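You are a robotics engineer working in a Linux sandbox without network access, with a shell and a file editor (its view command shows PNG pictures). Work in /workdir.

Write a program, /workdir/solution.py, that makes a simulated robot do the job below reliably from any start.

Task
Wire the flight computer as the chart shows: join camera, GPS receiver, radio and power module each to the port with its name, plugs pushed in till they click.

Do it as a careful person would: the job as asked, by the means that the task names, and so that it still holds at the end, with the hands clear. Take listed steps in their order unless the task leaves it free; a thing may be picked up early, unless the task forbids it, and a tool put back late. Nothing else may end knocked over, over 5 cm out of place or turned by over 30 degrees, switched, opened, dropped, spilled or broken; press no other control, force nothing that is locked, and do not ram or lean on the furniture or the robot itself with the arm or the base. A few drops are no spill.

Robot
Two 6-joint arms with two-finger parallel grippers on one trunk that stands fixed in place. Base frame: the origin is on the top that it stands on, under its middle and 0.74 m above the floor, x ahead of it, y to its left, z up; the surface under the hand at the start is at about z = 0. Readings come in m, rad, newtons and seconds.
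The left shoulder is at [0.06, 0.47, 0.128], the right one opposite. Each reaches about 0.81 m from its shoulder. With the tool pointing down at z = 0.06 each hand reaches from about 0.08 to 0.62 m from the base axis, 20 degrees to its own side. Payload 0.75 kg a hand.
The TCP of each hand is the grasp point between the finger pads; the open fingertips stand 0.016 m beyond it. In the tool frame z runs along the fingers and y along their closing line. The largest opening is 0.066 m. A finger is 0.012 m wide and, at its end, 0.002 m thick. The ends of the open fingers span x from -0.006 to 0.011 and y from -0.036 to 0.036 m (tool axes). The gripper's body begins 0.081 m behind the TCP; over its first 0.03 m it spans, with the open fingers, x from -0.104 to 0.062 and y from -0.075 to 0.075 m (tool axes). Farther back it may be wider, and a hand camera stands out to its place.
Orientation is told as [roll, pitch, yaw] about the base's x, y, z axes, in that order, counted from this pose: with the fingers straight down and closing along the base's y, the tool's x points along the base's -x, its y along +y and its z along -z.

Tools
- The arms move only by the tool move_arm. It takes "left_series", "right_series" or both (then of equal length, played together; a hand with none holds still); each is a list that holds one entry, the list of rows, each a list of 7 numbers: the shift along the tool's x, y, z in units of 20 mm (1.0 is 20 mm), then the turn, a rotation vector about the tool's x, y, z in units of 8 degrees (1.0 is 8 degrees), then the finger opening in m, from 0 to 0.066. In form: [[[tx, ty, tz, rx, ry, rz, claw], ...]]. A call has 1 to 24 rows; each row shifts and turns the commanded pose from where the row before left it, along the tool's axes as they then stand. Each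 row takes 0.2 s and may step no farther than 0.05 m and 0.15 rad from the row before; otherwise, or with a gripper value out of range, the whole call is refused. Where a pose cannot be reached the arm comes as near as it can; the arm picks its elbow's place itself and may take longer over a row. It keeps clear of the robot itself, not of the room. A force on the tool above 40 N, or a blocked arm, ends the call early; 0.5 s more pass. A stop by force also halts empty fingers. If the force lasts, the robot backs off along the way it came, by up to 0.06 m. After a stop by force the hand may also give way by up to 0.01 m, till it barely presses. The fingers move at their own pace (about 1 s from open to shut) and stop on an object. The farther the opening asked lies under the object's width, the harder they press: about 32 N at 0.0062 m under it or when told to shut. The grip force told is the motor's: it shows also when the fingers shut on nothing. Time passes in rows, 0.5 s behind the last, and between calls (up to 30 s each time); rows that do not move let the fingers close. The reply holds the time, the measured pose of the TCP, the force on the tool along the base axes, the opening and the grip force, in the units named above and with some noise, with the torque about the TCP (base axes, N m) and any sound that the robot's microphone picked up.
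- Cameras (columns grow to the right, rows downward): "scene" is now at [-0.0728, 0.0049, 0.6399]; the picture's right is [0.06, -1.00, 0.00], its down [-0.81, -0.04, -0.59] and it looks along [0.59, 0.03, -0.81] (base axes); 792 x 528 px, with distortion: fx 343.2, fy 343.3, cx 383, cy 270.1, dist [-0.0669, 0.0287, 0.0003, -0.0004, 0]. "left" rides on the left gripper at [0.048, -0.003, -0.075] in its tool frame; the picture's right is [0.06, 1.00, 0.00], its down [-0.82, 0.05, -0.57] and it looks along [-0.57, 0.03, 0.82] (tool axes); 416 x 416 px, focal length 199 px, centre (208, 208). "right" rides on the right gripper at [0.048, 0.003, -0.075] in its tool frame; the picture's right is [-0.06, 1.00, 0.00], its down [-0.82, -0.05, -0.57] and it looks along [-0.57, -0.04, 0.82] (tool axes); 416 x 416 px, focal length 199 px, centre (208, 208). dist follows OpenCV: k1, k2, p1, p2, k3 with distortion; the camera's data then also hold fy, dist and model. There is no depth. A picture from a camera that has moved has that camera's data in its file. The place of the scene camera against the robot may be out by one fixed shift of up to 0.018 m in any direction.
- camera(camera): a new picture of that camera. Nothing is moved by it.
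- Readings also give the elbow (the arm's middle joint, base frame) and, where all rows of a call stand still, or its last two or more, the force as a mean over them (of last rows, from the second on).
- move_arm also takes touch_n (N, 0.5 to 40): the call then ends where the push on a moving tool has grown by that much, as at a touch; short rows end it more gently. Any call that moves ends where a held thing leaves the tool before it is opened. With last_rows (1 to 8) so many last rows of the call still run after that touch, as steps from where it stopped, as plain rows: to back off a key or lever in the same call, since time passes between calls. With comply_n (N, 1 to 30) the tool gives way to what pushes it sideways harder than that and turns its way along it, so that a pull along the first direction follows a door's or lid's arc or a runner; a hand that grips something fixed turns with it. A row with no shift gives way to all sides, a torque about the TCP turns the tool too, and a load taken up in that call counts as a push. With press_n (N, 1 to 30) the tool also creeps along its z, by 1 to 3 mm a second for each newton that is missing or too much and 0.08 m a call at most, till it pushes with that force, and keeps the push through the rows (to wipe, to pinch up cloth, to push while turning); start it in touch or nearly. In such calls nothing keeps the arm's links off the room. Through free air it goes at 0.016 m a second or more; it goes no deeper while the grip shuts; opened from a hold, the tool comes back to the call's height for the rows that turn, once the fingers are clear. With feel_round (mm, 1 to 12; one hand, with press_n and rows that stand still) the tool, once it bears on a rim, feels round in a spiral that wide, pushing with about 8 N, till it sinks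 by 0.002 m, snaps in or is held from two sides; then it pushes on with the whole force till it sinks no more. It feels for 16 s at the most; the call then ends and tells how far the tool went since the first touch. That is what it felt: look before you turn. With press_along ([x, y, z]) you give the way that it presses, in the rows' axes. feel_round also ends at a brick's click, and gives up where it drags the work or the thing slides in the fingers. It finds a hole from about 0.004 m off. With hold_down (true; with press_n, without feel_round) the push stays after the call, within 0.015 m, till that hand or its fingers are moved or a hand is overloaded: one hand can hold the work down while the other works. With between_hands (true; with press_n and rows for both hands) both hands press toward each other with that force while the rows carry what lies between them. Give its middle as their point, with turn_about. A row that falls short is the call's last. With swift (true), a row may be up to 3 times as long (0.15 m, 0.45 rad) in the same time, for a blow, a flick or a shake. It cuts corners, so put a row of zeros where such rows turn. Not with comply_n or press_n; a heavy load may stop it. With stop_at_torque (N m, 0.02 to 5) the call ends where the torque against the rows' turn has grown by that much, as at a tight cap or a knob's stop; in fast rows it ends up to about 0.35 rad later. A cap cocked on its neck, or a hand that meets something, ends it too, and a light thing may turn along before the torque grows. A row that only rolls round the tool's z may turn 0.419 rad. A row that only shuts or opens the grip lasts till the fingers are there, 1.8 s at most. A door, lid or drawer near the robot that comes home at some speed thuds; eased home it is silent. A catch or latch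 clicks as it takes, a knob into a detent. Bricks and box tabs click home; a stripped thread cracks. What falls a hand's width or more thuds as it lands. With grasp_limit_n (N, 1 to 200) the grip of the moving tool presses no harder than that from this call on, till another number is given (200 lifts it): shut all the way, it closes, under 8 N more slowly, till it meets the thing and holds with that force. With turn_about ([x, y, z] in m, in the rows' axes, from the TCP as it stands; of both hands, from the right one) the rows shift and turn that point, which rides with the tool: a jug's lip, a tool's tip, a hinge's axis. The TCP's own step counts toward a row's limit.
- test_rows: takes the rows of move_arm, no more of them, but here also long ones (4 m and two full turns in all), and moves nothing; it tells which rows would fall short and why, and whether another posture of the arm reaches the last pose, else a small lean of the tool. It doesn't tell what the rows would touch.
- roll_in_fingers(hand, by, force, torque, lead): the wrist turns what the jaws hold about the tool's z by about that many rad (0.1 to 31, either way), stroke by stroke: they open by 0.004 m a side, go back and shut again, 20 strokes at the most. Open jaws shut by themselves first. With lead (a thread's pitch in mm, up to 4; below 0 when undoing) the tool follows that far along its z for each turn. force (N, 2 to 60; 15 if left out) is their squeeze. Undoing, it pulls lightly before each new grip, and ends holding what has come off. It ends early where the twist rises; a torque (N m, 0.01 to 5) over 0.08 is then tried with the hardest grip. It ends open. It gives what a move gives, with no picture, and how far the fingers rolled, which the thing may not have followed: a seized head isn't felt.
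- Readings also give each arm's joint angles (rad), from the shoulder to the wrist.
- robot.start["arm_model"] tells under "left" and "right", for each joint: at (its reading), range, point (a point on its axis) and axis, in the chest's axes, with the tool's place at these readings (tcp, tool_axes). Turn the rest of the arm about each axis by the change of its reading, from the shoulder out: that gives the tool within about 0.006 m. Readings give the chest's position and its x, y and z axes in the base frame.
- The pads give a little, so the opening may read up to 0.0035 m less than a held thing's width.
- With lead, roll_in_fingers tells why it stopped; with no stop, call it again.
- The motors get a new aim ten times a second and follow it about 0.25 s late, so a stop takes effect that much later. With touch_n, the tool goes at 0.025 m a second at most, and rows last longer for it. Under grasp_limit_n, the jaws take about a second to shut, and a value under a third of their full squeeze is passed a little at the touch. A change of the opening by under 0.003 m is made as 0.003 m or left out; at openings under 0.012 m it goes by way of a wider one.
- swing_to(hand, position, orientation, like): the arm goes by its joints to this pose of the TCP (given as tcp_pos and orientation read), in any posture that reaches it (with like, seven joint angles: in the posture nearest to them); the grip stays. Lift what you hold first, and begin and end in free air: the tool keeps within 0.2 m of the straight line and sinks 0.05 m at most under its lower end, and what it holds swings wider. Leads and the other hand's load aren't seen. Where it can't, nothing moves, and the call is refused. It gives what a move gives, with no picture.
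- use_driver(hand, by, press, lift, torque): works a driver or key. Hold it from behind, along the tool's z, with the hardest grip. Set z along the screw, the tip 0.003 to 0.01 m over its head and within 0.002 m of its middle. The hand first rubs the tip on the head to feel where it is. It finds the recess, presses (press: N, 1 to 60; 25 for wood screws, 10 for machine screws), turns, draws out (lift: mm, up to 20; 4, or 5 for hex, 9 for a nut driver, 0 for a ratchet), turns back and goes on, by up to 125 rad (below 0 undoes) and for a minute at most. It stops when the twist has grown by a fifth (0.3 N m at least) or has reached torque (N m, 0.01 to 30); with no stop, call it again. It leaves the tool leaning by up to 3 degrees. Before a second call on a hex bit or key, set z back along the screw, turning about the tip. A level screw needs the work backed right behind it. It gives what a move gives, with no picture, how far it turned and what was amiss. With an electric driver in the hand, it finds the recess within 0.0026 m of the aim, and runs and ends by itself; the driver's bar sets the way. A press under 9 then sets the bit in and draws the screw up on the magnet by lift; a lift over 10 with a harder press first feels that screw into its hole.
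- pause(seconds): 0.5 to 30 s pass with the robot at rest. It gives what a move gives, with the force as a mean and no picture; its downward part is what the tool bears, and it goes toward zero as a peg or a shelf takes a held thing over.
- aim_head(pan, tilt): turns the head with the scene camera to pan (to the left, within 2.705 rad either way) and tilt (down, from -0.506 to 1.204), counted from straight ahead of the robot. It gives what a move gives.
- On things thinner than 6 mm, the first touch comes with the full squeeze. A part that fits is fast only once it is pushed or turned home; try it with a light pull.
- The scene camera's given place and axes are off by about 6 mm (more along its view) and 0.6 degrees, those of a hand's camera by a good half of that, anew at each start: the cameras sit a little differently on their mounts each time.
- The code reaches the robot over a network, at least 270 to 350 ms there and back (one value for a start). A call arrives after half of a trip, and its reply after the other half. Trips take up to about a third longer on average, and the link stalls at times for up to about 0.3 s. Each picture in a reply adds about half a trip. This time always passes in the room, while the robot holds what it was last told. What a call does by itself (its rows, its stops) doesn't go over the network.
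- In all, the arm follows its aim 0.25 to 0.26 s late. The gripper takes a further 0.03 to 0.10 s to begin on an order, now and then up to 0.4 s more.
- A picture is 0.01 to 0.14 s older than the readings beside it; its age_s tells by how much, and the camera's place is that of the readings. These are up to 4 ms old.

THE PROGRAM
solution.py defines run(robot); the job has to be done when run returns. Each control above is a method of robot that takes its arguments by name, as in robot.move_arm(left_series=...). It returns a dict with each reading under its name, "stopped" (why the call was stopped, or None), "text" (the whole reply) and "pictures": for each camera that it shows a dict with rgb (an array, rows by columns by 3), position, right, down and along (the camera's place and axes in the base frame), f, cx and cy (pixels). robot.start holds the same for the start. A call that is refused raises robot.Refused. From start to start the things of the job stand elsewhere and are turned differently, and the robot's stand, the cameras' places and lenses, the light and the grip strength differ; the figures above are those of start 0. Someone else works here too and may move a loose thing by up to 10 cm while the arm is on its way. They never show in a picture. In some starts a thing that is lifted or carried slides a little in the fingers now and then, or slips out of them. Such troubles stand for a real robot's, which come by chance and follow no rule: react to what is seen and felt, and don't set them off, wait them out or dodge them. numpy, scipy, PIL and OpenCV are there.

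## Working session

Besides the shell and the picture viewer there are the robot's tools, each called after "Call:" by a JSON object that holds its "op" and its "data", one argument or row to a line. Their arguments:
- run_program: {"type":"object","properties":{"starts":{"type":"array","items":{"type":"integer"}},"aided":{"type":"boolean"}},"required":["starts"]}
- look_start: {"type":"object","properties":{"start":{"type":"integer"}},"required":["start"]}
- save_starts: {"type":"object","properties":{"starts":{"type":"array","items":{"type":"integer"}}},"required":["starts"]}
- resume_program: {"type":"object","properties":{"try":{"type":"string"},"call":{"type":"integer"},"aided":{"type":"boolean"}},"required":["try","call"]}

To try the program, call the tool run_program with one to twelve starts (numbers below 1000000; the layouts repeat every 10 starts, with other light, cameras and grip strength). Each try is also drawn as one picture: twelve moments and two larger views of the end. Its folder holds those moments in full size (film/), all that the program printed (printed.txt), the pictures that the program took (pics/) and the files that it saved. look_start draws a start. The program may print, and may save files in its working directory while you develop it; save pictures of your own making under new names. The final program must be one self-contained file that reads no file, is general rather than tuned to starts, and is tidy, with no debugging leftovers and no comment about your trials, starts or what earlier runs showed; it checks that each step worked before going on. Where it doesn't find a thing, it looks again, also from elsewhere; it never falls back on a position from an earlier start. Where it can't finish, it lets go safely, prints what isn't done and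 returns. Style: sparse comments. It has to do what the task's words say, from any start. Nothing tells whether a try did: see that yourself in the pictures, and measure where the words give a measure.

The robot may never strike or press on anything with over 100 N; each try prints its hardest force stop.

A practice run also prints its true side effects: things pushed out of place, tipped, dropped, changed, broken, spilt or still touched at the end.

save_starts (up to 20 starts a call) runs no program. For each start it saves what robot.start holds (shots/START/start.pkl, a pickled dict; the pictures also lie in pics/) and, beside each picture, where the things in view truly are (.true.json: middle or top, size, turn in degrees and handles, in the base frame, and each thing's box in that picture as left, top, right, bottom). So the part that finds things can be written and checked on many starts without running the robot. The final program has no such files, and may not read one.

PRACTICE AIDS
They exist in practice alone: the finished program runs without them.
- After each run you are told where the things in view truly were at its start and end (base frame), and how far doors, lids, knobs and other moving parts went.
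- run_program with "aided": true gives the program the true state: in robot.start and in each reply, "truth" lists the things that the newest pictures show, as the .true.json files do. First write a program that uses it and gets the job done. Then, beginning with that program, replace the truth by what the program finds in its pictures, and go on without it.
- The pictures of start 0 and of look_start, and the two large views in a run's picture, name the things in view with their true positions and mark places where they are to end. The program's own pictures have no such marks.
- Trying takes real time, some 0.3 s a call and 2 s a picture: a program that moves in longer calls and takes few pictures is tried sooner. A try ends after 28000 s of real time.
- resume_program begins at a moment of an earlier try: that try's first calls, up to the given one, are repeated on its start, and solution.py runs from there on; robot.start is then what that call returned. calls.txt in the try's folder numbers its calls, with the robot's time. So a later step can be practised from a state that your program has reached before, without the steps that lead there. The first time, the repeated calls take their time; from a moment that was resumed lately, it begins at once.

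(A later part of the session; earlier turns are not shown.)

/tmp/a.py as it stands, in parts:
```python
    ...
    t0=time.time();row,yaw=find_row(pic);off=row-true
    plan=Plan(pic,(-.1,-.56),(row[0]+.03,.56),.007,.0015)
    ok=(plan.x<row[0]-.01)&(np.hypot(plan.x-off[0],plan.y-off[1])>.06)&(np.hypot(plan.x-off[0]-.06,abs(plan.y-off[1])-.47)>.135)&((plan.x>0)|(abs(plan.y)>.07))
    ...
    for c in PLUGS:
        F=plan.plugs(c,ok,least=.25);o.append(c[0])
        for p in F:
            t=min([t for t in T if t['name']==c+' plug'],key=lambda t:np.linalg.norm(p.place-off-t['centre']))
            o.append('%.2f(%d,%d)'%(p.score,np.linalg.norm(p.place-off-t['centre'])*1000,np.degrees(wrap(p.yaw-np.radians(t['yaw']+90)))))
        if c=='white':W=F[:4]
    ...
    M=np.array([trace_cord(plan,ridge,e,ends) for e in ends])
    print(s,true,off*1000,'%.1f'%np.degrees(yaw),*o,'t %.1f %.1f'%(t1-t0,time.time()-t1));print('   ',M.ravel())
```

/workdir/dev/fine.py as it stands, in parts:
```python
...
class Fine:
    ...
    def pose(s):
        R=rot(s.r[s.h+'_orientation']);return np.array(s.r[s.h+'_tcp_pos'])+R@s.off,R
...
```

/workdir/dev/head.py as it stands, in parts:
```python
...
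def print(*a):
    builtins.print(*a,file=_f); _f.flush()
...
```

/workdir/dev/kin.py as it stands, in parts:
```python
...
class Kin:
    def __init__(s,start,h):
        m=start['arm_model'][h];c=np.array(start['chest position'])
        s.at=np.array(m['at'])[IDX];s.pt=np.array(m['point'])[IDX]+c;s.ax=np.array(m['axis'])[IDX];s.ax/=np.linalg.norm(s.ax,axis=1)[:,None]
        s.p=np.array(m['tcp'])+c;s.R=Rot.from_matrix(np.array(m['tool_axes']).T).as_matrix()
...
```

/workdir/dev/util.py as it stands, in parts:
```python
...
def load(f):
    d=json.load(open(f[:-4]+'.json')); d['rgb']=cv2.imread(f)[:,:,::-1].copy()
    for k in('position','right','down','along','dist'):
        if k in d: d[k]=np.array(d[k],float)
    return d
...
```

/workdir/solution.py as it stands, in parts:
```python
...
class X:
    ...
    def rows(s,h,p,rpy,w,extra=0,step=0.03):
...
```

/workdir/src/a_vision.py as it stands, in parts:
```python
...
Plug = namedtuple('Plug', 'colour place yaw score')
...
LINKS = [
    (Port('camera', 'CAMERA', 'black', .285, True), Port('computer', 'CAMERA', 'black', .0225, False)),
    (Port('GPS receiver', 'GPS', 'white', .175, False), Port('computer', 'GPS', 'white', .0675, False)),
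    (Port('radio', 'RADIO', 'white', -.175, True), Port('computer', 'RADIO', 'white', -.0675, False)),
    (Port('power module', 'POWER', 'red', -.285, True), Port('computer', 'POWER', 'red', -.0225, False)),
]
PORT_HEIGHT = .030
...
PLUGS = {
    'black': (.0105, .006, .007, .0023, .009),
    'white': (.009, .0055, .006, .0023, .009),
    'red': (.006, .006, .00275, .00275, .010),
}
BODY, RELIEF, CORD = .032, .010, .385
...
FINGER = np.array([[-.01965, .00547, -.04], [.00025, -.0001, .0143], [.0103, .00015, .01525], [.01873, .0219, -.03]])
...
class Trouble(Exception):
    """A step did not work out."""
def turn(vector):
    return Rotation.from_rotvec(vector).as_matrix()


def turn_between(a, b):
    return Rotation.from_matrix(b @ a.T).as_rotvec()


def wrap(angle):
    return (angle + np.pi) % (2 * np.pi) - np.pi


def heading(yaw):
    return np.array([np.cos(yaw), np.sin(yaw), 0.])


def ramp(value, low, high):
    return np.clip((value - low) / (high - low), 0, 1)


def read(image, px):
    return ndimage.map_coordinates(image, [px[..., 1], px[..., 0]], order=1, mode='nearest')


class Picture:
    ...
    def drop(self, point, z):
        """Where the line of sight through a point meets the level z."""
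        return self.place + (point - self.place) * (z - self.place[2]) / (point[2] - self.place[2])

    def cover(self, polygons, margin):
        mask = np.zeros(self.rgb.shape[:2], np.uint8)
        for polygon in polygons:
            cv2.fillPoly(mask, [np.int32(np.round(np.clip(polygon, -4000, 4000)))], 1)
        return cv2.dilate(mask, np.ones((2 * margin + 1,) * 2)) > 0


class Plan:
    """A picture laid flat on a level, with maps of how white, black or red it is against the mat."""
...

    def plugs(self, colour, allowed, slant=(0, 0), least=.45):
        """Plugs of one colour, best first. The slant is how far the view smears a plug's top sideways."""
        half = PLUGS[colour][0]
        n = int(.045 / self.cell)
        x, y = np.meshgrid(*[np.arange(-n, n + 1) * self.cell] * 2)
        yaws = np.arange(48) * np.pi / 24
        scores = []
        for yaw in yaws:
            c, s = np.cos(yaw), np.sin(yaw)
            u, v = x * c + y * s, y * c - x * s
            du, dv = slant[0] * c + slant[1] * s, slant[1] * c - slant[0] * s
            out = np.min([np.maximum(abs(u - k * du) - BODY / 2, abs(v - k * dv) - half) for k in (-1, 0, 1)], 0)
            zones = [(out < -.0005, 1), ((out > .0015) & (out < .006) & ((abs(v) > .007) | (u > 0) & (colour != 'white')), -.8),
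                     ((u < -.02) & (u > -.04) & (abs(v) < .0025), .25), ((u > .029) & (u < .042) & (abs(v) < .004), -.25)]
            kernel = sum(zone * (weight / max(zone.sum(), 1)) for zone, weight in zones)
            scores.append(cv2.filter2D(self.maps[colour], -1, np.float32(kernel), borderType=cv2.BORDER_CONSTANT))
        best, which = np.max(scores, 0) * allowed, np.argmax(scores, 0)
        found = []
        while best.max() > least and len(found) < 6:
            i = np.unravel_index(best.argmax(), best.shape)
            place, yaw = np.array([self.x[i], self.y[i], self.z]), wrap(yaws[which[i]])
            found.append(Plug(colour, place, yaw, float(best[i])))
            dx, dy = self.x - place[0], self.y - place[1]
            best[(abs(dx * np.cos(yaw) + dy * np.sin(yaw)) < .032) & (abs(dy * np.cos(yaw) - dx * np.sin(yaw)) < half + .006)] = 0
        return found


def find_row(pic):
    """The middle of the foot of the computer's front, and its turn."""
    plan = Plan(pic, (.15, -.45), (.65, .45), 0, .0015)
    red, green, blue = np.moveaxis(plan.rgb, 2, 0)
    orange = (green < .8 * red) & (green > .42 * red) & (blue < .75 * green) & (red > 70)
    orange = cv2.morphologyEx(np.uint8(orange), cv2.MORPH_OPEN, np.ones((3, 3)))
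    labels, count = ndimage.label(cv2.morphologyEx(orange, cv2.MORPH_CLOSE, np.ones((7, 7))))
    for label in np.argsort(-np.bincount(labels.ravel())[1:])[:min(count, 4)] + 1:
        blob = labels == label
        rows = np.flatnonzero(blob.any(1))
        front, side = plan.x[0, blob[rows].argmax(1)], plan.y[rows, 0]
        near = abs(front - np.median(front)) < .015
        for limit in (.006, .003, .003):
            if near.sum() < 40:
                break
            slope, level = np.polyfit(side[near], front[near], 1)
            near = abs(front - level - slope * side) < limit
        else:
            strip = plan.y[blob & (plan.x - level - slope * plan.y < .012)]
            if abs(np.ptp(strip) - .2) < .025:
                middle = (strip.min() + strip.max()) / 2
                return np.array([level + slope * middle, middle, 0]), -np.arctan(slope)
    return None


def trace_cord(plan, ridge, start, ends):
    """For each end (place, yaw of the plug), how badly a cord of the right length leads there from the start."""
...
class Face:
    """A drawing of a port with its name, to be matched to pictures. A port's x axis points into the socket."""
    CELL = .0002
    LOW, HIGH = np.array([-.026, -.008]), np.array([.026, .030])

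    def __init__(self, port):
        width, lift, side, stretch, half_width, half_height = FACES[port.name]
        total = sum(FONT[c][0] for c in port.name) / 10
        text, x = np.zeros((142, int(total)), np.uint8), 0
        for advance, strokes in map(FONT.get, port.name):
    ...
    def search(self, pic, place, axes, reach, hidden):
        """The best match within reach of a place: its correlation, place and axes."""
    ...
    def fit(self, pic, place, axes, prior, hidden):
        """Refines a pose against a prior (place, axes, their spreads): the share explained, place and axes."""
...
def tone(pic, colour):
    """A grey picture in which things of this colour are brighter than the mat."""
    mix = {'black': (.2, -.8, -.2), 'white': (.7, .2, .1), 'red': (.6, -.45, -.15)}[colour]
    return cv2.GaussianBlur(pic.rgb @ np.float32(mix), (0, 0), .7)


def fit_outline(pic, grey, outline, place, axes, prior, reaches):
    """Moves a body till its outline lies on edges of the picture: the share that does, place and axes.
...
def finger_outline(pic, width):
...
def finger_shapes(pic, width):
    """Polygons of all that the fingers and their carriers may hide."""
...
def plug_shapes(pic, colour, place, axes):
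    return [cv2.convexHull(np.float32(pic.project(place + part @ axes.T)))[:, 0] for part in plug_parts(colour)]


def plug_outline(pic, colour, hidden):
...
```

```bash
cd /workdir; python3 - <<'E'
import pickle,numpy as np
s=pickle.load(open('shots/0/start.pkl','rb'))
for h in('left','right'):
    m=s['arm_model'][h];print({k:np.round(np.array(v,float),2).tolist() for k,v in m.items() if not isinstance(v,str)})
import re
p='src/a_vision.py';t=open(p).read()
t=t.replace("""            zones = [(out < -.0005, 1), ((out > .0015) & (out < .006) & ((abs(v) > .007) | (u > 0) & (colour != 'white')), -.8),
""","""            zones = [((out < -.0005) & (abs(v) > .002), 1),
                     ((out > .0015) & (out < .006) & ((abs(v) > .007) | (u > 0) & (colour != 'white')), -.8),
""")
t=t.replace("""            best[(abs(dx * np.cos(yaw) + dy * np.sin(yaw)) < .032) & (abs(dy""","""            best[(abs(dx * np.cos(yaw) + dy * np.sin(yaw) + .008) < .04) & (abs(dy""")
t=t.replace("""    def plugs(self, colour""","""    def bulk(self):
        \"\"\"All that is not mat and too big to be a lead.\"\"\"
        wide = ndimage.distance_transform_edt(~self.mat) * self.cell > .026
        return ndimage.distance_transform_edt(~wide) * self.cell < .038

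    def plugs(self, colour""")
open(p,'w').write(t)
t=open('/tmp/a.py').read()
t=re.sub(r"ok=\(plan.x.*","ok=(plan.x<row[0]-.01)&~plan.bulk()&(plan.x>-.05)",t).replace(";print('   ',M.ravel())","").replace("least=.25","least=.35")
open('/tmp/a.py','w').write(t)
E
python3 /tmp/a.py
```

```text
{'at': [0.97, 0.71, 0.0, 0.46, 0.0, 1.99, 0.97], 'range': [[-3.05, 3.05], [-1.82, 1.22], [0.0, 0.0], [0.03, 3.11], [-3.05, 3.05], [-1.83, 2.2], [-3.05, 3.05]], 'point': [[0.06, 0.47, -0.05], [0.06, 0.47, 0.0], [0.06, 0.47, 0.0], [0.2, 0.27, 0.19], [0.3, 0.12, 0.27], [0.35, 0.04, 0.31], [0.35, 0.04, 0.2]], 'axis': [[0.0, 0.0, -1.0], [0.83, 0.56, 0.0], [0.0, 0.0, 0.0], [0.83, 0.56, 0.0], [-0.52, 0.76, -0.39], [0.83, 0.56, -0.0], [0.01, -0.01, 1.0]], 'slides': [0.0, 0.0, 0.0, 0.0, 0.0, 0.0, 0.0], 'tcp': [0.35, 0.05, 0.11], 'tool_axes': [[-1.0, 0.01, 0.01], [0.01, 1.0, 0.01], [-0.01, 0.01, -1.0]]}
{'at': [0.86, -0.01, 0.0, 1.28, 0.0, 1.88, 0.85], 'range': [[-3.05, 3.05], [-1.82, 1.22], [0.0, 0.0], [0.03, 3.11], [-3.05, 3.05], [-1.83, 2.2], [-3.05, 3.05]], 'point': [[0.06, -0.47, -0.05], [0.06, -0.47, 0.0], [0.06, -0.47, 0.0], [0.1, -0.43, 0.3], [0.22, -0.28, 0.36], [0.29, -0.21, 0.39], [0.28, -0.21, 0.28]], 'axis': [[0.0, 0.0, 1.0], [-0.76, 0.65, 0.0], [0.0, 0.0, 0.0], [-0.76, 0.65, 0.0], [0.63, 0.72, 0.29], [-0.76, 0.65, 0.0], [-0.01, -0.01, -1.0]], 'slides': [0.0, 0.0, 0.0, 0.0, 0.0, 0.0, 0.0], 'tcp': [0.28, -0.21, 0.19], 'tool_axes': [[-1.0, -0.0, 0.01], [-0.0, 1.0, -0.01], [-0.01, -0.01, -1.0]]}
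0 [ 0.4 -0.1  0. ] [23.1 -4.   0. ] -0.7 b 1.02(2,3) 0.81(4,3) 0.54(118,11) 0.52(243,11) 0.46(269,176) 0.45(148,176) w 1.20(1,-2) 1.20(1,1) 1.20(1,-2) 1.10(1,1) 0.63(64,173) 0.62(49,-175) r 1.08(5,2) 1.08(4,2) 0.45(53,175) 0.42(52,-177) 0.39(142,168) 0.37(184,115) t 2.7 1.1
1 [0.3 0.1 0. ] [3.6 8.5 0. ] -0.0 b 1.05(2,0) 1.04(3,2) 0.46(222,-150) 0.42(284,14) 0.42(52,-170) 0.40(319,-150) w 1.25(5,0) 1.23(4,0) 1.23(3,0) 1.21(3,2) 0.61(52,172) 0.59(53,174) r 1.19(7,0) 1.16(4,0) 0.61(55,172) 0.53(54,172) 0.52(189,-105) 0.51(89,172) t 1.4 1.2
2 [0.4 0.1 0. ] [-3.1 10.   0. ] -0.1 b 1.04(3,-1) 1.00(2,-1) 0.44(137,13) 0.43(52,-173) 0.37(50,-173) 0.37(167,-143) w 1.21(3,-3) 1.19(5,-4) 1.17(3,-2) 1.13(2,4) 0.58(49,-175) 0.57(53,175) r 1.16(4,1) 1.12(5,-4) 0.64(54,173) 0.62(72,176) 0.60(111,-176) 0.58(88,-6) t 2.4 1.1
3 [0.4 0.1 0. ] [25.7 10.3  0. ] -0.7 b 1.09(2,0) 1.05(2,0) 0.72(690,0) 0.49(50,172) 0.44(247,8) 0.41(50,173) w 1.22(4,0) 1.20(9,-1) 1.18(5,-1) 1.16(5,-2) 0.98(495,-166) 0.56(142,158) r 1.17(8,-1) 1.15(9,-1) 0.58(93,171) 0.58(62,171) 0.56(141,171) 0.53(196,-106) t 2.5 1.2
4 [ 0.3 -0.1  0. ] [15.8 -5.5  0. ] 0.4 b 1.06(8,-2) 0.86(4,-4) 0.46(173,-27) 0.43(308,167) 0.39(315,160) 0.39(50,-167) w 1.23(6,0) 1.18(7,-2) 1.17(5,-3) 1.14(9,-2) 0.63(53,-173) 0.62(55,-175) r 1.13(3,2) 1.13(6,-4) 0.56(49,175) 0.54(123,-177) 0.54(50,-177) 0.48(187,115) t 2.3 1.2
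5 [ 0.4 -0.1  0. ] [ 20.6 -13.2   0. ] 0.1 b 1.03(3,4) 0.96(5,-2) 0.93(495,-160) 0.50(196,12) 0.44(271,-137) 0.42(51,170) w 1.21(11,2) 1.20(3,2) 1.19(407,175) 1.19(7,3) 1.14(412,-4) 1.13(5,-5) r 1.10(6,-4) 1.05(4,-4) 0.59(54,175) 0.57(54,175) 0.56(87,-4) 0.54(182,63) t 2.5 1.1
6 [0.4 0.1 0. ] [23.1 -6.5  0. ] -0.7 b 1.00(1,-1) 0.96(1,-1) 0.55(298,-15) 0.54(419,-8) 0.49(271,179) 0.48(399,156) w 1.20(4,-2) 1.17(2,3) 1.16(4,-2) 1.09(1,2) 0.64(146,-154) 0.64(82,-4) r 1.05(7,-2) 1.02(5,3) 0.43(55,-175) 0.42(52,-176) 0.37(117,18) t 2.4 1.2
7 [ 0.4 -0.1  0. ] [-1.1 -7.7  0. ] -0.5 b 1.05(2,1) 1.03(4,3) 0.46(546,158) 0.42(50,168) 0.41(198,1) 0.40(320,-156) w 1.20(2,0) 1.19(4,0) 1.18(3,3) 1.16(2,-2) 0.59(53,173) 0.58(50,-174) r 1.17(5,-2) 1.13(5,-2) 0.57(140,170) 0.57(147,-160) 0.56(56,169) 0.56(55,170) t 2.3 1.1
8 [0.4 0.  0. ] [ -5.6 -12.    0. ] -0.8 b 1.05(2,-2) 1.02(3,4) 0.53(419,-32) 0.51(304,-32) 0.49(383,-160) 0.41(403,162) w 1.23(3,0) 1.21(4,-1) 1.21(2,-1) 1.15(4,0) 0.62(52,-172) 0.61(50,-172) r 1.07(7,-1) 1.07(9,-1) 0.48(56,-173) 0.47(55,-173) 0.38(182,65) 0.37(148,-158) t 2.3 1.0
9 [0.4 0.1 0. ] [21.1 -9.5  0. ] -0.2 b 1.04(1,0) 1.01(1,0) 0.50(281,0) 0.50(428,171) 0.49(416,0) 0.48(304,171) w 1.23(3,0) 1.22(5,0) 1.20(5,0) 1.11(3,0) 0.63(51,-171) 0.62(53,-172) r 1.09(7,-4) 1.09(5,-4) 0.48(53,-177) 0.46(55,175) 0.39(183,122) 0.36(125,-177) t 2.4 1.1
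```

```bash
cd /workdir; python3 - <<'E'
p='src/a_vision.py';t=open(p).read()
a=t.index("    def plugs(self, colour");b=t.index("def find_row")
t=t[:a]+'''    def plugs(self, colour, allowed, slant=(0, 0), least=.55):
        """Plugs of one colour, best first. The slant is how far the view smears a plug's top sideways."""
        half, shade = PLUGS[colour][0], self.maps[colour]
        solid = cv2.blur(shade, (int(.008 / self.cell) | 1,) * 2) * allowed
        solid[::2, ::2] = solid[1::2, 1::2] = 0
        cells = np.argwhere(solid > max(.5, np.sort(solid, None)[-3000]))
        if not len(cells):
            return []
        n = int(.05 / self.cell)
        shade, mat = np.pad(shade, n), np.pad(self.mat | ~self.seen, n)
        x, y = np.meshgrid(*[np.arange(-n, n + 1) * self.cell] * 2)

        def mean(image, zone):
            spots = np.argwhere(zone)
            spots = spots[::len(spots) // 40 + 1]
            return image[cells[:, :1] + spots[:, 0], cells[:, 1:] + spots[:, 1]].mean(1)

        yaws, scores = np.arange(60) * np.pi / 30, []
        for yaw in yaws:
            c, s = np.cos(yaw), np.sin(yaw)
            u, v = x * c + y * s, y * c - x * s
            du, dv = slant[0] * c + slant[1] * s, slant[1] * c - slant[0] * s
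            out = np.min([np.maximum(abs(u - k * du) - BODY / 2, abs(v - k * dv) - half) for k in (-1, 0, 1)], 0)
            quarters = [mean(shade, (out < -.0005) & (a * u > 0) & (b * v > .001)) for a, b in product((-1, 1), repeat=2)]
            rim = mean(shade, (out > .0015) & (out < .006) & ((abs(v) > .007) | (u > 0) & (colour != 'white')))
            tail = mean(shade, (u < -.02) & (u > -.04) & (abs(v) < .0025))
            ahead = mean(shade, (u > .029) & (u < .042) & (abs(v) < .004))
            around = mean(mat, (out > .008) & (out < .02))
            score = (np.min(quarters, 0) + np.mean(quarters, 0)) / 2 - .8 * rim + .25 * (tail - ahead)
            scores.append(score - 2 * np.maximum(.4 - around, 0))
        best, yaws = np.max(scores, 0), wrap(yaws[np.argmax(scores, 0)])
        places = np.c_[self.low + cells[:, ::-1] * self.cell, np.full(len(cells), self.z)]
        found = []
        while best.max() > least and len(found) < 6:
            i = best.argmax()
            found.append(Plug(colour, places[i], yaws[i], best[i]))
            u, v, _ = ((places - places[i]) @ turn(Z * yaws[i])).T
            best[(abs(u) < .032) & (abs(v) < half + .006)] = 0
        return found


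'''+t[b:]
open(p,'w').write(t)
t=open('/tmp/a.py').read()
t=t.replace("o.append('%.2f(%d,%d)'","o.append(str(np.round(p.place[:2]*100)) if np.linalg.norm(p.place-off-t['centre'])>.03 and p.score>.55 else '');o.append('%.2f(%d,%d)'")
open('/tmp/a.py','w').write(t)
E
python3 /tmp/a.py | tr -s ' ' | cut -d']' -f3-
```

```text
 -0.7 b 1.02(1,0) 0.85(4,-6) 0.41(287,-175) 0.41(251,4) 0.37(130,4) 0.35(213,-157) w 1.25(1,-1) 1.23(2,1) 1.21(2,-1) 1.05(1,1) 0.44(84,-149) 0.44(126,175) r 1.08(7,-3) 1.04(4,2) t 0.7 1.8
 -0.0 b 1.05(3,1) 1.03(1,-2) 0.41(36,-167) 0.35(34,-170) 0.35(305,9) w 1.22(4,0) 1.22(2,0) 1.21(4,0) 1.21(3,0) 0.47(105,-180) 0.44(128,-179) r 1.14(7,1) 1.12(4,1) 0.42(40,-173) t 0.7 2.0
 -0.1 b 1.01(3,2) 1.00(2,2) 0.36(34,164) w 1.22(3,-4) 1.22(4,0) 1.21(2,0) 1.19(3,-3) 0.42(135,-168) 0.40(42,170) r 1.14(6,2) 1.14(5,0) 0.40(56,-172) 0.37(40,-174) 0.36(92,173) t 0.8 1.9
 -0.7 b 1.09(2,0) 1.05(1,0) 0.41(690,0) 0.38(35,-162) 0.38(35,-161) w 1.22(5,0) 1.21(3,2) 1.20(6,2) 1.17(4,2) [ 41. -55.] 0.89(495,176) 0.41(134,152) r 1.16(9,-2) 1.14(9,-2) t 0.7 1.6
 0.4 b 1.05(9,0) 0.88(4,-2) 0.38(33,164) 0.36(37,167) w 1.23(2,0) 1.21(8,-1) 1.20(10,-1) 1.19(5,0) 0.43(127,-173) 0.42(78,179) r 1.16(7,-3) 1.10(4,2) 0.42(36,-177) t 0.6 1.7
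 0.1 b 1.04(3,4) 0.97(6,4) [37. 55.] 0.86(497,-163) 0.41(201,22) 0.38(37,-169) 0.37(271,-145) w 1.23(9,2) 1.21(12,1) 1.19(2,2) 1.19(5,-4) [33. 55.] 1.12(412,-4) [19. 55.] 0.97(406,175) r 1.11(7,-2) 1.08(5,-2) 0.40(40,-171) 0.40(92,177) t 0.6 1.3
 -0.7 b 0.99(3,2) 0.96(1,2) 0.53(293,-15) 0.45(415,-15) 0.44(271,2) 0.42(277,-172) w 1.22(2,0) 1.20(3,2) 1.19(2,2) 1.12(1,0) 0.53(108,11) 0.50(142,-162) r 1.02(6,2) 1.02(5,-2) t 0.7 1.6
 -0.5 b 1.06(3,0) 1.03(3,4) 0.36(34,166) 0.35(300,15) w 1.23(4,0) 1.21(4,0) 1.19(3,1) 1.18(3,-2) 0.40(37,-169) 0.39(43,-172) r 1.16(6,0) 1.13(5,0) 0.39(37,-172) 0.39(38,-173) t 0.6 1.4
 -0.8 b 1.06(2,-1) 1.05(3,4) 0.47(387,-169) 0.44(293,-31) 0.42(409,-31) w 1.21(7,-1) 1.19(3,-1) 1.18(3,1) 1.12(4,1) 0.48(127,-172) 0.46(132,176) r 1.07(10,0) 1.07(7,0) 0.39(37,-180) t 0.4 1.2
 -0.2 b 1.03(2,5) 1.01(1,0) 0.44(418,0) 0.42(447,179) 0.39(295,0) 0.37(319,179) w 1.22(2,0) 1.20(3,0) 1.17(3,3) 1.07(3,4) 0.49(139,-164) 0.48(100,179) r 1.09(6,-4) 1.09(7,-4) t 0.5 1.7
```

```bash
cd /workdir; python3 - <<'E'
p='src/a_vision.py';t=open(p).read()
t=t.replace("""    mix = {'black': (.2, -.8, -.2), 'white': (.7, .2, .1), 'red': (.6, -.45, -.15)}[colour]
    return cv2.GaussianBlur(pic.rgb @ np.float32(mix), (0, 0), .7)""","""    mix = {'black': (.2, -.8, -.2), 'white': (.7, .2, .1), 'red': (.6, -.45, -.15), 'finger': (-.35, -.35, -.3)}
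    return cv2.GaussianBlur(pic.rgb @ np.float32(mix[colour]), (0, 0), .7)""").replace("least=.55","least=.58")
open(p,'w').write(t)
E
cat > src/b_arm.py <<'E'


OPEN = .066
TILT = .35
GRIP_SETBACK = .0145
TRAVEL = .085


def hand_axes(yaw, tilt):
    """Tool axes with the fingers pointing down and leaning toward the heading."""
    return turn(Z * yaw) @ turn(-Y * tilt) @ np.diag([-1., 1, -1])


def hand_yaw(axes):
    return np.arctan2(-axes[0, 1], axes[1, 1])


def finger_depth(axes):
    return -(FINGER @ axes.T)[:, 2].min()


def level(point, z):
    return np.array([point[0], point[1], z])


class Arm:
    """Motion of one arm. `aim` is the pose last commanded, `place` and `axes` the one read."""
    JOINTS = [0, 1, 3, 4, 5, 6]
    STIFFNESS = np.array([70, 190, 260, 58, 96, 9.5])
    STICTION = np.array([2.5, 12, 3.5, 1.5, 1.5, .5]) / 1000

    def __init__(self, robot, side):
        self.robot, self.side = robot, side
        model, chest = robot.start['arm_model'][side], np.array(robot.start['chest position'])
        self.rest, self.limits, self.pivots, self.hinges = (
            np.array(model[key], float)[self.JOINTS] for key in ('at', 'range', 'point', 'axis'))
        self.pivots += chest
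        self.hinges /= np.linalg.norm(self.hinges, axis=1)[:, None]
        self.rest_pose = np.array(model['tcp']) + chest, Rotation.from_matrix(np.array(model['tool_axes']).T).as_matrix()
        self.sense = np.sign(self.hinges[0, 2])
        self.take(robot.start)
        self.aim, self.opening, self.lead, self.clicked = (self.place, self.axes), OPEN, np.zeros(6), False

    def take(self, reply):
        self.place = np.array(reply[self.side + '_tcp_pos'])
        self.axes = Rotation.from_euler('xyz', reply[self.side + '_orientation']).as_matrix() @ hand_axes(0, 0)
        self.joints = np.array(reply[self.side + '_joint angles'])[self.JOINTS]
        self.width = reply[self.side + '_width']

    def forward(self, joints, point=np.zeros(3)):
        """Tool place and axes, and the Jacobian of a point given in tool axes."""
        spin, shift, pivots, hinges = np.eye(3), np.zeros(3), [], []
        for hinge, pivot, angle in zip(self.hinges, self.pivots, joints - self.rest):
            pivots.append(spin @ pivot + shift)
            hinges.append(spin @ hinge)
            spin = spin @ turn(hinge * angle)
            shift = pivots[-1] - spin @ pivot
        place, axes = spin @ self.rest_pose[0] + shift, spin @ self.rest_pose[1]
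        return place, axes, np.c_[np.cross(hinges, place + axes @ point - np.array(pivots)), hinges].T

    def inverse(self, place, axes, joints=None):
        if joints is None:
            wrist = place - .2 * axes[:, 2] - self.pivots[1]
            swing = np.arctan2(wrist[1], wrist[0])
            joints = np.array([self.sense * swing, .3, 1.3, 0, 1.5, self.sense * wrap(swing - hand_yaw(axes))])
        for _ in range(40):
            at, at_axes, jacobian = self.forward(joints)
            miss = np.r_[place - at, turn_between(at_axes, axes)]
            if abs(miss).max() < 1e-6:
                return np.r_[joints[:5], wrap(joints[5])]
            change = np.linalg.solve(jacobian.T @ jacobian + 1e-7 * np.eye(6), jacobian.T @ miss)
            joints = joints + change * min(1, .4 / abs(change).max())
        return None

    def room(self, place, axes):
        """How far the tightest joint is from its end at a pose; negative if it is out of reach."""
        joints = self.inverse(place, axes)
        if joints is None:
            return -1
        return min((joints - self.limits[:, 0]).min(), (self.limits[:, 1] - joints).min(), (joints[2] - .3) / 2)

    def play(self, poses, **options):
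        """Runs through poses, one row each. Returns why it was stopped, if it was."""
        for first in range(0, len(poses), 24):
            rows, (place, axes) = [], self.aim
            for to, to_axes in poses[first:first + 24]:
                row = np.r_[(to - place) @ axes / .02, turn_between(axes, to_axes) @ axes / np.radians(8), self.opening]
                rows.append(row.tolist())
                place, axes = to, to_axes
            try:
                reply = self.robot.move_arm(**{self.side + '_series': [rows]}, **options)
            except self.robot.Refused as refusal:
                raise Trouble(f'a move was refused: {refusal}') from None
            self.take(reply)
            self.clicked |= any(line.startswith('heard') and ('snap' in line or 'click' in line)
                                for line in reply['text'].splitlines())
            self.aim = (self.place, self.axes) if reply['stopped'] else (place, axes)
            if reply['stopped']:
                return reply['stopped']
        return None

    def aimed_joints(self):
        joints = self.inverse(*self.aim, self.joints)
        if joints is None:
            raise Trouble(f'the {self.side} arm is out of its reach')
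        return joints

    def go(self, place, axes, step=.035, **options):
        """A straight move that turns the way the wrist allows."""
        start, start_axes = self.aim
        spin, goal = wrap(hand_yaw(axes) - hand_yaw(start_axes)), self.inverse(place, axes)
        if goal is not None:
            change = goal - self.joints
            spin += 2 * np.pi * np.round((self.sense * (change[0] - change[5]) - spin) / (2 * np.pi))
        lean = turn_between(start_axes, turn(-Z * spin) @ axes)
        count = int(max(np.linalg.norm(place - start) / step, (abs(spin) + np.linalg.norm(lean)) / .14)) + 1
        stopped = self.play([(start + (place - start) * t, turn(Z * spin * t) @ turn(lean * t) @ start_axes)
                             for t in np.arange(1, count + 1) / count], **options)
        if stopped:
            raise Trouble(f'the {self.side} arm was stopped: {stopped}')
        if np.linalg.norm(self.place - place) > .04:
            raise Trouble(f'the {self.side} arm fell short')
        self.lead = np.clip((self.aimed_joints() - self.joints) / self.STICTION, -1, 1)

    def go_joints(self, joints, dwell=0):
        start = self.aimed_joints()
        count = int(abs(joints - start).sum() / .07) + 1
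        poses = [self.forward(start + (joints - start) * k / count)[:2] for k in range(1, count + 1)]
        return self.play(poses + poses[-1:] * dwell)

    def grip(self, opening):
        self.opening = opening
        self.play([self.aim])

    def nudge(self, point, goal, axes, weights, gain=.7):
        """One step of a point of the tool toward a goal. Each joint's aim is led by its stiction;
        the shoulder, which sticks the most, is left alone while the others can do its part."""
        miss = np.r_[goal - self.place - self.axes @ point, turn_between(self.axes, axes)]
        weights = np.r_[weights, .04, .04, .04]
        jacobian = self.forward(self.joints, point)[2]
        used = np.arange(6) != (1 if abs(np.linalg.lstsq(jacobian, miss, rcond=None)[0][1]) < .014 else -1)
        jacobian = jacobian * weights[:, None] * used
        change = np.linalg.solve(jacobian.T @ jacobian + 1e-4 * np.eye(6), jacobian.T @ (miss * weights))
        lead = np.where(abs(change) * np.linalg.norm(jacobian, axis=0) > .00012, np.sign(change), self.lead) * used
        stopped = self.go_joints(self.aimed_joints() + gain * change + (lead - self.lead) * self.STICTION)
        self.lead = lead
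        if stopped:
            raise Trouble(f'the {self.side} arm was stopped: {stopped}')

    def settle(self, point, goal, axes, tolerance, weights=(1, 1, 1), steps=10):
        for _ in range(steps):
            miss = np.linalg.norm((goal - self.place - self.axes @ point) * weights)
            if miss < tolerance and np.linalg.norm(turn_between(self.axes, axes)) < .02 + 10 * tolerance:
                return True
            self.nudge(point, goal, axes, weights)
        return False


class Hand(Arm):
    """An arm with its camera. Ports and plugs are kept as this arm's own readings place them."""

    def __init__(self, robot, side):
        super().__init__(robot, side)
        pic = Picture(robot.start['pictures'][side])
        self.told_mount = self.mount = (pic.place - self.place) @ self.axes, pic.axes @ self.axes
        self.outward = 1 if side == 'left' else -1
        self.sites, self.table, self.colour, self.held = {}, 0., None, None

    def look(self):
        pic = Picture(self.robot.camera(camera=self.side)['pictures'][self.side])
        axes = pic.axes.T @ self.told_mount[1]
        pic.tool = pic.place - axes @ self.told_mount[0], axes
        pic.place, pic.axes = pic.tool[0] + axes @ self.mount[0], self.mount[1] @ axes.T
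        pic.hidden = pic.cover(finger_shapes(pic, self.width), 2)
        return pic

    def calibrate(self):
        """Finds from the fingers' outline how the camera really sits."""
        best = 0, self.mount
        for side, z in (.30, .13), (.36, .15), (.24, .15):
            self.go(np.array([.22, self.outward * side, z]), hand_axes(0, -.3))
            pic = self.look()
            share, place, axes = fit_outline(pic, tone(pic, 'finger'), finger_outline(pic, self.width), *pic.tool,
                                             (*pic.tool, [.005] * 3, [.005] * 3), (26, 18, 12, 7, 4, 2, 2))
            note('mount', self.side, share, (place - pic.tool[0]) @ axes * 1000)
            if share > best[0]:
                best = share, ((pic.place - place) @ axes, pic.axes @ axes)
            if share > .8:
                break
        self.mount = best[1]

    def rise(self):
        if self.place[2] < TRAVEL - .02:
            self.go(level(self.aim[0], TRAVEL + .005), self.aim[1], .02)

    def park(self):
        self.rise()
        self.go(np.array([.22, self.outward * .42, .2]), hand_axes(0, 0), .045)

    def locate(self, port, place, axes):
        """Finds a port by its name near a place."""
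        face = Face(port)
        self.opening = OPEN
        for back, side, reach in (.075, 0, .035), (.11, .02, .05), (.09, -.02, .05):
            self.go(level(place + axes @ (-back, side, 0), TRAVEL), axes @ hand_axes(0, TILT))
            pic = self.look()
            match, *found = face.search(pic, place, axes, reach, pic.hidden)
            share, *found = face.fit(pic, *found, (place, axes, .02, .05), pic.hidden)
            note('locate', self.side, port[:2], match, share, (found[0] - place) * 1000, np.degrees(turn_between(axes, found[1])))
            if match > .6 and share > .75:
                self.sites[port], self.table = tuple(found), found[0][2] - PORT_HEIGHT
                return
        raise Trouble(f'the {port.name} port of the {port.device} was not found')

    def spot(self, plug, reach):
        """Looks for a plug on the mat near where it is expected."""
        pic = self.look()
        half_height = PLUGS[plug.colour][1]
        place = level(plug.place, self.table + half_height)
        plan = Plan(pic, place - .085, place + .085, place[2], .001, pic.hidden)
        slant = pic.drop(place, self.table) - place
        near = np.hypot(plan.x - place[0], plan.y - place[1]) < reach
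        found = [p for p in plan.plugs(plug.colour, near, slant, .4) if abs(wrap(2 * (p.yaw - plug.yaw))) < 1]
        if not found:
            raise Trouble(f'the {plug.colour} plug is not where it was')
        best = max(found, key=lambda p: p.score - 10 * np.linalg.norm(p.place - place))
        axes = turn(Z * (plug.yaw + wrap(2 * (best.yaw - plug.yaw)) / 2))
        front = best.place + axes[:, 0] * BODY / 2
        share, fitted, fitted_axes = fit_outline(pic, tone(pic, plug.colour), plug_outline(pic, plug.colour, pic.hidden),
                                                 front, axes, (front, axes, [.003] * 3, [.03, .03, .06]), (5, 3, 2, 2))
        note('spot', best.score, (best.place - place) * 1000, np.degrees(wrap(best.yaw - plug.yaw)), share, (fitted - front) * 1000, np.degrees(turn_between(axes, fitted_axes)))
        if share > .5:
            front, axes = fitted, fitted_axes
        middle = front - axes[:, 0] * BODY / 2
        self.table = middle[2] - half_height
        return Plug(plug.colour, middle, np.arctan2(axes[1, 0], axes[0, 0]), best.score)

    def holds(self):
        return -.0035 < self.width - 2 * PLUGS[self.colour][0] < .001

    def pick(self, plug, spin, tilt):
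        """Takes a plug by its sides, the hand turned by spin against the plug."""
        def grasp(height):
            axes = hand_axes(plug.yaw + spin, tilt)
            place = plug.place + heading(plug.yaw) * (BODY / 2 - GRIP_SETBACK)
            return level(place, self.table + finger_depth(axes) + height), axes

        self.opening = 2 * PLUGS[plug.colour][0] + .016
        self.go(*grasp(.065))
        plug = self.spot(plug, .03)
        self.go(*grasp(.02), .015)
        self.settle(np.zeros(3), *grasp(.022), .002, (1, 1, .3), 4)
        plug = self.spot(plug, .012)
        place, axes = grasp(0)
        self.go(self.aim[0] + place - self.place + Z * .002, self.aim[1], .008)
        self.settle(np.zeros(3), place + Z * .001, axes, .0015, (1, 1, .6), 5)
        note('down', (self.place - place) * 1000)
        self.nudge(np.zeros(3), level(self.place, place[2] - .004), axes, (1, 1, 1))
        note('touch', (self.place - place) * 1000)
        self.colour = plug.colour
        self.grip(0)
        front = plug.place + heading(plug.yaw) * BODY / 2
        ahead = (front - self.place) @ heading(hand_yaw(self.axes))
        offset = heading(hand_yaw(self.axes)) * ahead + Z * (PLUGS[plug.colour][1] - finger_depth(self.axes))
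        self.held = offset @ self.axes * (1, 0, 1), hand_axes(0, tilt).T @ turn(Z * spin)
        note('grip', self.width, self.held[0] * 1000)
        if not self.holds():
            raise Trouble(f'the {plug.colour} plug was not gripped by its sides')

    def carry(self, place, axes, step=.025):
        self.go(place, axes, step)
        if not self.holds():
            raise Trouble(f'the {self.colour} plug slipped out')

    def let_go(self):
        if self.colour:
            self.grip(2 * PLUGS[self.colour][0] + .014)
        self.colour = self.held = None

    def put_down(self, place, yaw):
        """Lays the held plug on the mat, its middle at a place."""
        axes = turn(Z * yaw) @ self.held[1].T
        middle = axes @ (self.held[0] - self.held[1][:, 0] * BODY / 2)
        low = max(PLUGS[self.colour][1] - middle[2], finger_depth(axes)) + self.table
        self.carry(level(place - middle, TRAVEL), axes)
        self.carry(level(place - middle, low + .012), axes, .015)
        self.carry(level(place - middle, low - .008), axes, .006)
        self.let_go()
        self.rise()

    def held_pose(self, pic):
        return pic.tool[0] + pic.tool[1] @ self.held[0], pic.tool[1] @ self.held[1]

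    def measure_held(self, pic, wide):
        """Fits the plug between the fingers: the share of its outline found, and its pose in tool axes."""
        place, axes = self.held_pose(pic)
        grey, outline = tone(pic, self.colour), plug_outline(pic, self.colour, pic.hidden)
        prior = (place, axes, [.003, .0004, .002], [.01, .06, .01])
        starts = product((0, -.003, .003), (0, -.002, .002)) if wide else [(0, 0)]
        share, place, axes = max((fit_outline(pic, grey, outline, place + axes @ (a, 0, b), axes, prior, (5, 3, 2, 1.5))
                                  for a, b in starts), key=lambda fit: fit[0])
        return share, ((place - pic.tool[0]) @ pic.tool[1], pic.tool[1].T @ axes)

    def tip(self):
        return self.held[0] + self.held[1][:, 0] * PLUGS[self.colour][4]

    def facing(self, port, gap):
        """The nose's place and the tool's axes at a gap before a port."""
        place, axes = self.sites[port]
        return place - axes[:, 0] * gap, axes @ self.held[1].T

    def offset(self, port):
        """The nose's place in the port's axes."""
        place, axes = self.sites[port]
        return (self.place + self.axes @ self.tip() - place) @ axes

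    def sight(self, port, pic, reach=0):
        """Updates a port's place from a picture taken past the held plug."""
        face, (place, axes) = Face(port), self.sites[port]
        hidden = pic.hidden | pic.cover(plug_shapes(pic, self.colour, *self.held_pose(pic)), 3)
        start = face.search(pic, place, axes, reach, hidden)[1] if reach else place
        share, *found = face.fit(pic, start, axes, (place, axes, reach or .002, .02 if reach else .008), hidden)
        note('sight', share, (found[0] - place) * 1000, np.degrees(turn_between(axes, found[1])))
        if share > .6:
            self.sites[port] = tuple(found)
        return share > .6

    def approach(self, port, gap):
        goal, axes = self.facing(port, gap)
        self.carry(self.aim[0] + goal - axes @ self.tip() - self.place, axes @ self.axes.T @ self.aim[1], .008)

    def line_up(self, port):
        goal, axes = self.facing(port, .05)
        self.carry(goal - axes @ self.tip() + Z * .003, axes, .012)
        pic = self.look()
        share, held = self.measure_held(pic, True)
        note('held', share, (held[0] - self.held[0]) @ self.held[1] * 1000, np.degrees(turn_between(self.held[1], held[1]) @ self.held[1]))
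        self.held = held
        if not self.sight(port, pic, .012):
            raise Trouble(f'the {port.name} port cannot be seen')
        self.approach(port, .016)
        for gap, tolerance in (.014, .001), (.005, .0005), (.0015, .0004):
            for _ in range(3):
                self.settle(self.tip(), *self.facing(port, gap), tolerance, (.4, 1, 1))
                pic = self.look()
                share, held = self.measure_held(pic, False)
                note('held', share, (held[0] - self.held[0]) @ self.held[1] * 1000, np.degrees(turn_between(self.held[1], held[1]) @ self.held[1]))
                self.sight(port, pic)
                note('at', gap, self.offset(port) * 1000)
                if np.linalg.norm(self.offset(port)[1:]) < 1.5 * tolerance:
                    break

    def push(self, port):
        """Pushes along the port's axis by leading each soft joint as far as that force needs."""
        way = self.sites[port][1][:, 0]
        for _ in range(2):
            self.nudge(self.tip(), *self.facing(port, -.001), (1, 1, 1))
        start, depth = self.aimed_joints(), self.offset(port)[0]
        jacobian = self.forward(self.joints, self.tip())[2]
        lean, glide = way @ jacobian[:3] / self.STIFFNESS, np.linalg.solve(jacobian, np.r_[way, 0, 0, 0])
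        self.clicked = False
        for force in range(3, 31, 3):
            stopped = self.go_joints(start + lean * force + glide * (self.offset(port)[0] - depth), 2)
            note('push', force, self.offset(port) * 1000, self.clicked, stopped, LAST())
            if force == 6 or force == 15: self.look()
            if self.clicked or stopped:
                break
        if not stopped:
            self.go_joints(start + glide * (self.offset(port)[0] - depth))
        pic = self.look()
        self.sight(port, pic)
        note('pushed', self.offset(port) * 1000)
        return self.clicked

    def insert(self, port):
        place, axes = self.sites[port]
        self.carry(level(self.aim[0] - axes[:, 0] * max((self.place - place) @ axes[:, 0] + .06, 0), TRAVEL), self.aim[1], .02)
        goal, tool = self.facing(port, .05)
        self.carry(level(goal - tool @ self.tip(), TRAVEL - .01), tool)
        for _ in range(2):
            self.line_up(port)
            if self.push(port):
                self.let_go()
                self.look()
                self.go(level(self.aim[0] - axes[:, 0] * .02, TRAVEL + .01), self.aim[1], .015)
                return
            self.approach(port, .02)
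        raise Trouble(f'the {self.colour} plug did not click into the {port.name} port of the {port.device}')
E
cat > src/c_job.py <<'E'


PORTS = [port for link in LINKS for port in link]
PARTNER = {a: b for link in LINKS for a, b in (link, link[::-1])}
# Corners of the gripper's body and of its camera, in tool axes.
HULL = np.array([*product((-.104, -.02, .062), (-.075, 0, .075), (-.081, -.11)), *product((.04, .075), (-.025, .025), (-.06, -.1))])


class Job:
    def __init__(self, robot):
        self.robot = robot
        self.hands = [Hand(robot, 'left'), Hand(robot, 'right')]
        self.plugged, self.failures = set(), []
        self.row = self.row_axes = self.plan = None
        self.shift = np.zeros(3)

    def scene(self, pan=0, tilt=1.05):
        self.robot.aim_head(pan=pan, tilt=tilt)
        pic = Picture(self.robot.camera(camera='scene')['pictures']['scene'])
        pic.place += self.shift
        return pic

    def site(self, port):
        return self.row + self.row_axes @ (0, port.offset, PORT_HEIGHT)

    def prepare(self):
        for hand in sorted(self.hands, key=lambda h: -h.outward * h.place[1]):
            hand.go(np.array([.22, hand.outward * .33, .22]), hand_axes(0, 0))
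            hand.calibrate()
            hand.park()
        for pan, tilt in (0, 1.05), (0, .85), (.35, .95), (-.35, .95):
            found = find_row(self.scene(pan, tilt))
            if found:
                self.row, self.row_axes = found[0], turn(Z * found[1])
                break
        else:
            raise Trouble('the flight computer was not found')
        # The hands' view of the computer tells how far the head camera's is off.
        shifts = []
        for hand, port in zip(self.hands, (LINKS[1][1], LINKS[2][1])):
            if hand.room(self.site(port) - X * .075 + Z * .055, hand_axes(0, TILT)) > .05:
                hand.locate(port, self.site(port), self.row_axes)
                shifts.append(level(hand.sites[port][0] - self.site(port), 0))
                hand.park()
        if shifts:
            self.shift = np.mean(shifts, 0)
            self.row = self.row + self.shift
        note('row', self.row * 1000, self.shift * 1000)

    def loose_plugs(self, pic):
        self.plan = plan = Plan(pic, (-.12, -.62), (self.row[0] + .08, .62), .007, .0015)
        before_row = (np.dstack([plan.x, plan.y]) - self.row[:2]) @ self.row_axes[:2, 0] < -.008
        plan.free = before_row & (plan.x > -.05) & (abs(plan.y) < .52) & ~plan.bulk()
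        allowed = plan.free.copy()
        for port in self.plugged:
            seen = pic.drop(self.site(port) - self.row_axes[:, 0] * .022, plan.z)
            allowed &= np.hypot(plan.x - seen[0], plan.y - seen[1]) > .022
        return {colour: plan.plugs(colour, allowed) for colour in PLUGS}

    def mates(self, pic, plugs, ports):
        """Pairs the ends of one colour, loose or plugged in, by following the cords."""
        ends = [*plugs, *ports]
        if len(ends) == 2 and sum(p.colour == ends[0].colour and p not in self.finished() for p in PORTS) == 2:
            return {0: 1, 1: 0}
        if len(ends) < 2:
            return {}
        yaw = np.arctan2(self.row_axes[1, 0], self.row_axes[0, 0])
        tails = [(p.place - heading(p.yaw) * (BODY / 2 + RELIEF), p.yaw) for p in plugs]
        tails += [(pic.drop(self.site(p) - heading(yaw) * (BODY + RELIEF), self.plan.z), yaw) for p in ports]
        ridge = np.maximum(ramp(self.plan.maps[ends[0].colour], .1, .7), .5 * ~self.plan.free)
        cost = np.array([trace_cord(self.plan, ridge, tail, tails) for tail in tails])
        cost = np.minimum(cost, cost.T)
        note('trace', cost[np.triu_indices(len(ends), 1)])
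        if len(ends) == 4:
            pairs = min([((0, 1), (2, 3)), ((0, 2), (1, 3)), ((0, 3), (1, 2))], key=lambda two: cost[two[0]] + cost[two[1]])
        else:
            pairs = [pair for pair in zip(*np.triu_indices(len(ends), 1)) if cost[pair] < 12]
        return {a: b for pair in pairs for a, b in (pair, pair[::-1])}

    def finished(self):
        return {port for port in self.plugged if PARTNER[port] in self.plugged}

    def clear(self, place, axes):
        """Whether the gripper's body keeps off the devices, the mast and the mat at a pose."""
        points = place + HULL @ axes.T
        beyond = (points - self.row) @ self.row_axes[:, 0]
        floor = np.select([beyond > .012, beyond > -.012], [.122, .07], .025)
        return (points[:, 2] > floor).all() and (np.hypot(*points[:, :2].T) > .055).all()

    def can_pick(self, hand, place, yaw, tilt):
        axes = hand_axes(yaw, tilt)
        return self.clear(level(place, .018), axes) and min(hand.room(level(place, z), axes) for z in (.015, TRAVEL)) > .04

    def can_plug(self, hand, port, tilt):
        axes = self.row_axes @ hand_axes(0, tilt)
        return min(hand.room(self.site(port) + self.row_axes @ (x, 0, z), axes) for x, z in ((0, .012), (-.075, .055))) > .04

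    def choices(self, pic, loose):
        """All that could be done next: (cost, plug, port, the cord's other end if it is known)."""
        for colour, plugs in loose.items():
            ports = [p for p in PORTS if p.colour == colour and p not in self.plugged]
            begun = [PARTNER[p] for p in ports if PARTNER[p] in self.plugged]
            plugs = plugs[:len(ports)]
            mates = self.mates(pic, plugs, begun)
            for i, plug in enumerate(plugs):
                mate = [*plugs, *begun][mates[i]] if i in mates else None
                if isinstance(mate, Port):
                    yield -1, plug, PARTNER[mate], self.site(mate)
                    continue
                for port in ports:
                    if PARTNER[port] in self.plugged or (begun and not mate):
                        continue
                    cost = np.linalg.norm(plug.place - self.site(port)) + (.5 if not mate else 0)
                    if mate:
                        tail = mate.place - heading(mate.yaw) * .03
                        cost += np.linalg.norm(mate.place - self.site(PARTNER[port]))
                        cost += 3 * max(np.linalg.norm(tail - self.site(port) + X * .07) - .22, 0)
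                    yield cost, plug, port, None

    def choose(self, pic, loose):
        options = []
        for cost, plug, port, anchor in self.choices(pic, loose):
            for hand, spin, tilt in product(self.hands, (0, np.pi), (TILT, .2, 0, -.25)):
                if not self.can_pick(hand, plug.place, plug.yaw + spin, tilt):
                    continue
                direct = spin == 0 and tilt > .1 and self.can_plug(hand, port, tilt)
                tried = sum(np.linalg.norm(plug.place - place) < .03 and (.2 + .3 * (way == (hand, spin, tilt)))
                            for place, way in self.failures)
                reach = abs(hand.pivots[1, 1] - (self.site(port) if direct else plug.place)[1])
                extra = tried + .3 * reach + .3 * (TILT - tilt) + .4 * (not direct) + .1 * spin
                options.append((cost + extra, plug, port, anchor, (hand, spin, tilt), direct))
        return min(options, key=lambda option: option[0])[1:] if options else None

    def resting_place(self, hand, spin, tilt, port, anchor):
        """A bare spot where this hand can lay its plug and some hand can take it straight to the port."""
        plan = self.plan
        clutter = cv2.blur(np.float32(~(plan.mat & plan.free)), (47, 35))
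        takers = [h for h in self.hands if self.can_plug(h, port, TILT)]
        spots = [np.array([x, y, 0]) for x in np.arange(.16, self.row[0] - .065, .02) for y in np.arange(-.3, .31, .02)]
        spots = [s for s in spots if anchor is None or np.linalg.norm(s - anchor + X * .03) < .27]
        spots.sort(key=lambda s: 2 * plan.at(clutter, s[None])[0] + .5 * np.linalg.norm(s - self.site(port))
                   + .5 * np.linalg.norm(s - hand.place))
        for spot, yaw in product(spots, (0, .6, -.6)):
            if self.can_pick(hand, spot, yaw + spin, tilt) and any(
                    all(self.can_pick(h, spot + Y * d, yaw, TILT) for d in (-.02, .02)) for h in takers):
                return spot, yaw
        raise Trouble('there is no place to lay the plug')

    def connect(self, plug, port, anchor, way, direct):
        hand, spin, tilt = way
        note('connect', plug.colour, plug.place * 1000, np.degrees(plug.yaw), port[:2], hand.side, spin, tilt, direct)
        if direct and port not in hand.sites:
            hand.locate(port, self.site(port), self.row_axes)
        hand.pick(plug, spin, tilt)
        if direct:
            hand.insert(port)
            self.plugged.add(port)
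        else:
            hand.rise()
            hand.put_down(*self.resting_place(hand, spin, tilt, port, anchor))

    def recover(self, hand):
        if hand.colour and hand.holds() and hand.place[2] > .03:
            hand.carry(level(hand.place - X * .02, TRAVEL), hand.aim[1])
            hand.put_down(level(hand.place - X * .03, 0), 0)
        hand.let_go()

    def work(self):
        self.prepare()
        for _ in range(14):
            pic = self.scene()
            loose = self.loose_plugs(pic)
            note('loose', {c: [round(float(p.score), 2) for p in v] for c, v in loose.items()})
            choice = self.choose(pic, loose)
            if not choice:
                break
            plug, way = choice[0], choice[3]
            try:
                self.connect(*choice)
            except Trouble as trouble:
                print(trouble)
                self.failures.append((plug.place, way))
                self.recover(way[0])
            way[0].park()


def run(robot):
    job = Job(robot)
    try:
        job.work()
    except Trouble as trouble:
        print(trouble)
    for port in PORTS:
        if port not in job.plugged:
            print(f'Not done: the {port.name} port of the {port.device}.')
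E
cat > src/z_dev.py <<'E'


import builtins as _b, pickle as _pk, traceback as _tb, time as _time
_f = open('trace.txt', 'w'); _S = dict(n=0, last={}, side='left', log=[], pic=None)
np.set_printoptions(precision=1, suppress=True, linewidth=250)
def _fmt(a):
    if isinstance(a, (float, np.floating)): return '%.3g' % a
    if isinstance(a, np.ndarray): return '[' + ' '.join('%.1f' % v for v in a.ravel()) + ']'
    return str(a)
def note(*a):
    _b.print(_S['n'], *map(_fmt, a), file=_f); _f.flush(); _S['log'].append(('note', _S['n'], [x if isinstance(x, (str, float, int, np.ndarray, np.floating)) else str(x) for x in a]))
def print(*a):
    note('PRINT', *a); _b.print(*a)
def LAST():
    r = _S['last']; h = _S['side']
    return _fmt(np.array(r.get(h + '_mean force', r[h + '_wrist_force']))) + ' w%.1f' % (r[h + '_width'] * 1000)
class _Proxy:
    def __init__(s, r): s.r = r; s.start = r.start; s.Refused = r.Refused
    def __getattr__(s, name):
        def call(**k):
            _S['n'] += 1
            r = getattr(s.r, name)(**k)
            if name == 'move_arm':
                _S['last'] = r; _S['side'] = 'left' if 'left_series' in k else 'right'
                ex = [l for l in r['text'].split('\n') if l and not l.startswith(('left', 'right', 'chest', 'head', 'time'))]
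                if ex: note('TEXT', ex)
            _S['log'].append((name, _S['n'], k, {a: b for a, b in r.items() if a != 'pictures'}))
            return r
        return call
_look = Hand.look
def _look2(self):
    pic = _look(self)
    _S['log'].append(('look', _S['n'], dict(side=self.side, mount=self.mount, place=pic.place, axes=pic.axes, tool=pic.tool, width=self.width, colour=self.colour, held=self.held, sites={tuple(k): v for k, v in self.sites.items()}, table=self.table)))
    return pic
Hand.look = _look2
_run = run
def run(robot):
    t = _time.process_time()
    try: _run(_Proxy(robot))
    except Exception:
        note('CRASH', _tb.format_exc()); raise
    finally:
        note('END', _S['last'].get('time_s'), 'cpu', _time.process_time() - t); _pk.dump(_S['log'], open('log.pkl', 'wb'))
E
cat > build.sh <<'E'
cd /workdir; cat src/a_vision.py src/b_arm.py src/c_job.py src/z_dev.py > solution.py; python3 -m py_compile solution.py
E
sh build.sh; sed -i 's/(-.1,-.56),(row\[0\]+.03,.56)/(-.12,-.62),(row[0]+.08,.62)/' /tmp/a.py
```

```text
(no output)
```

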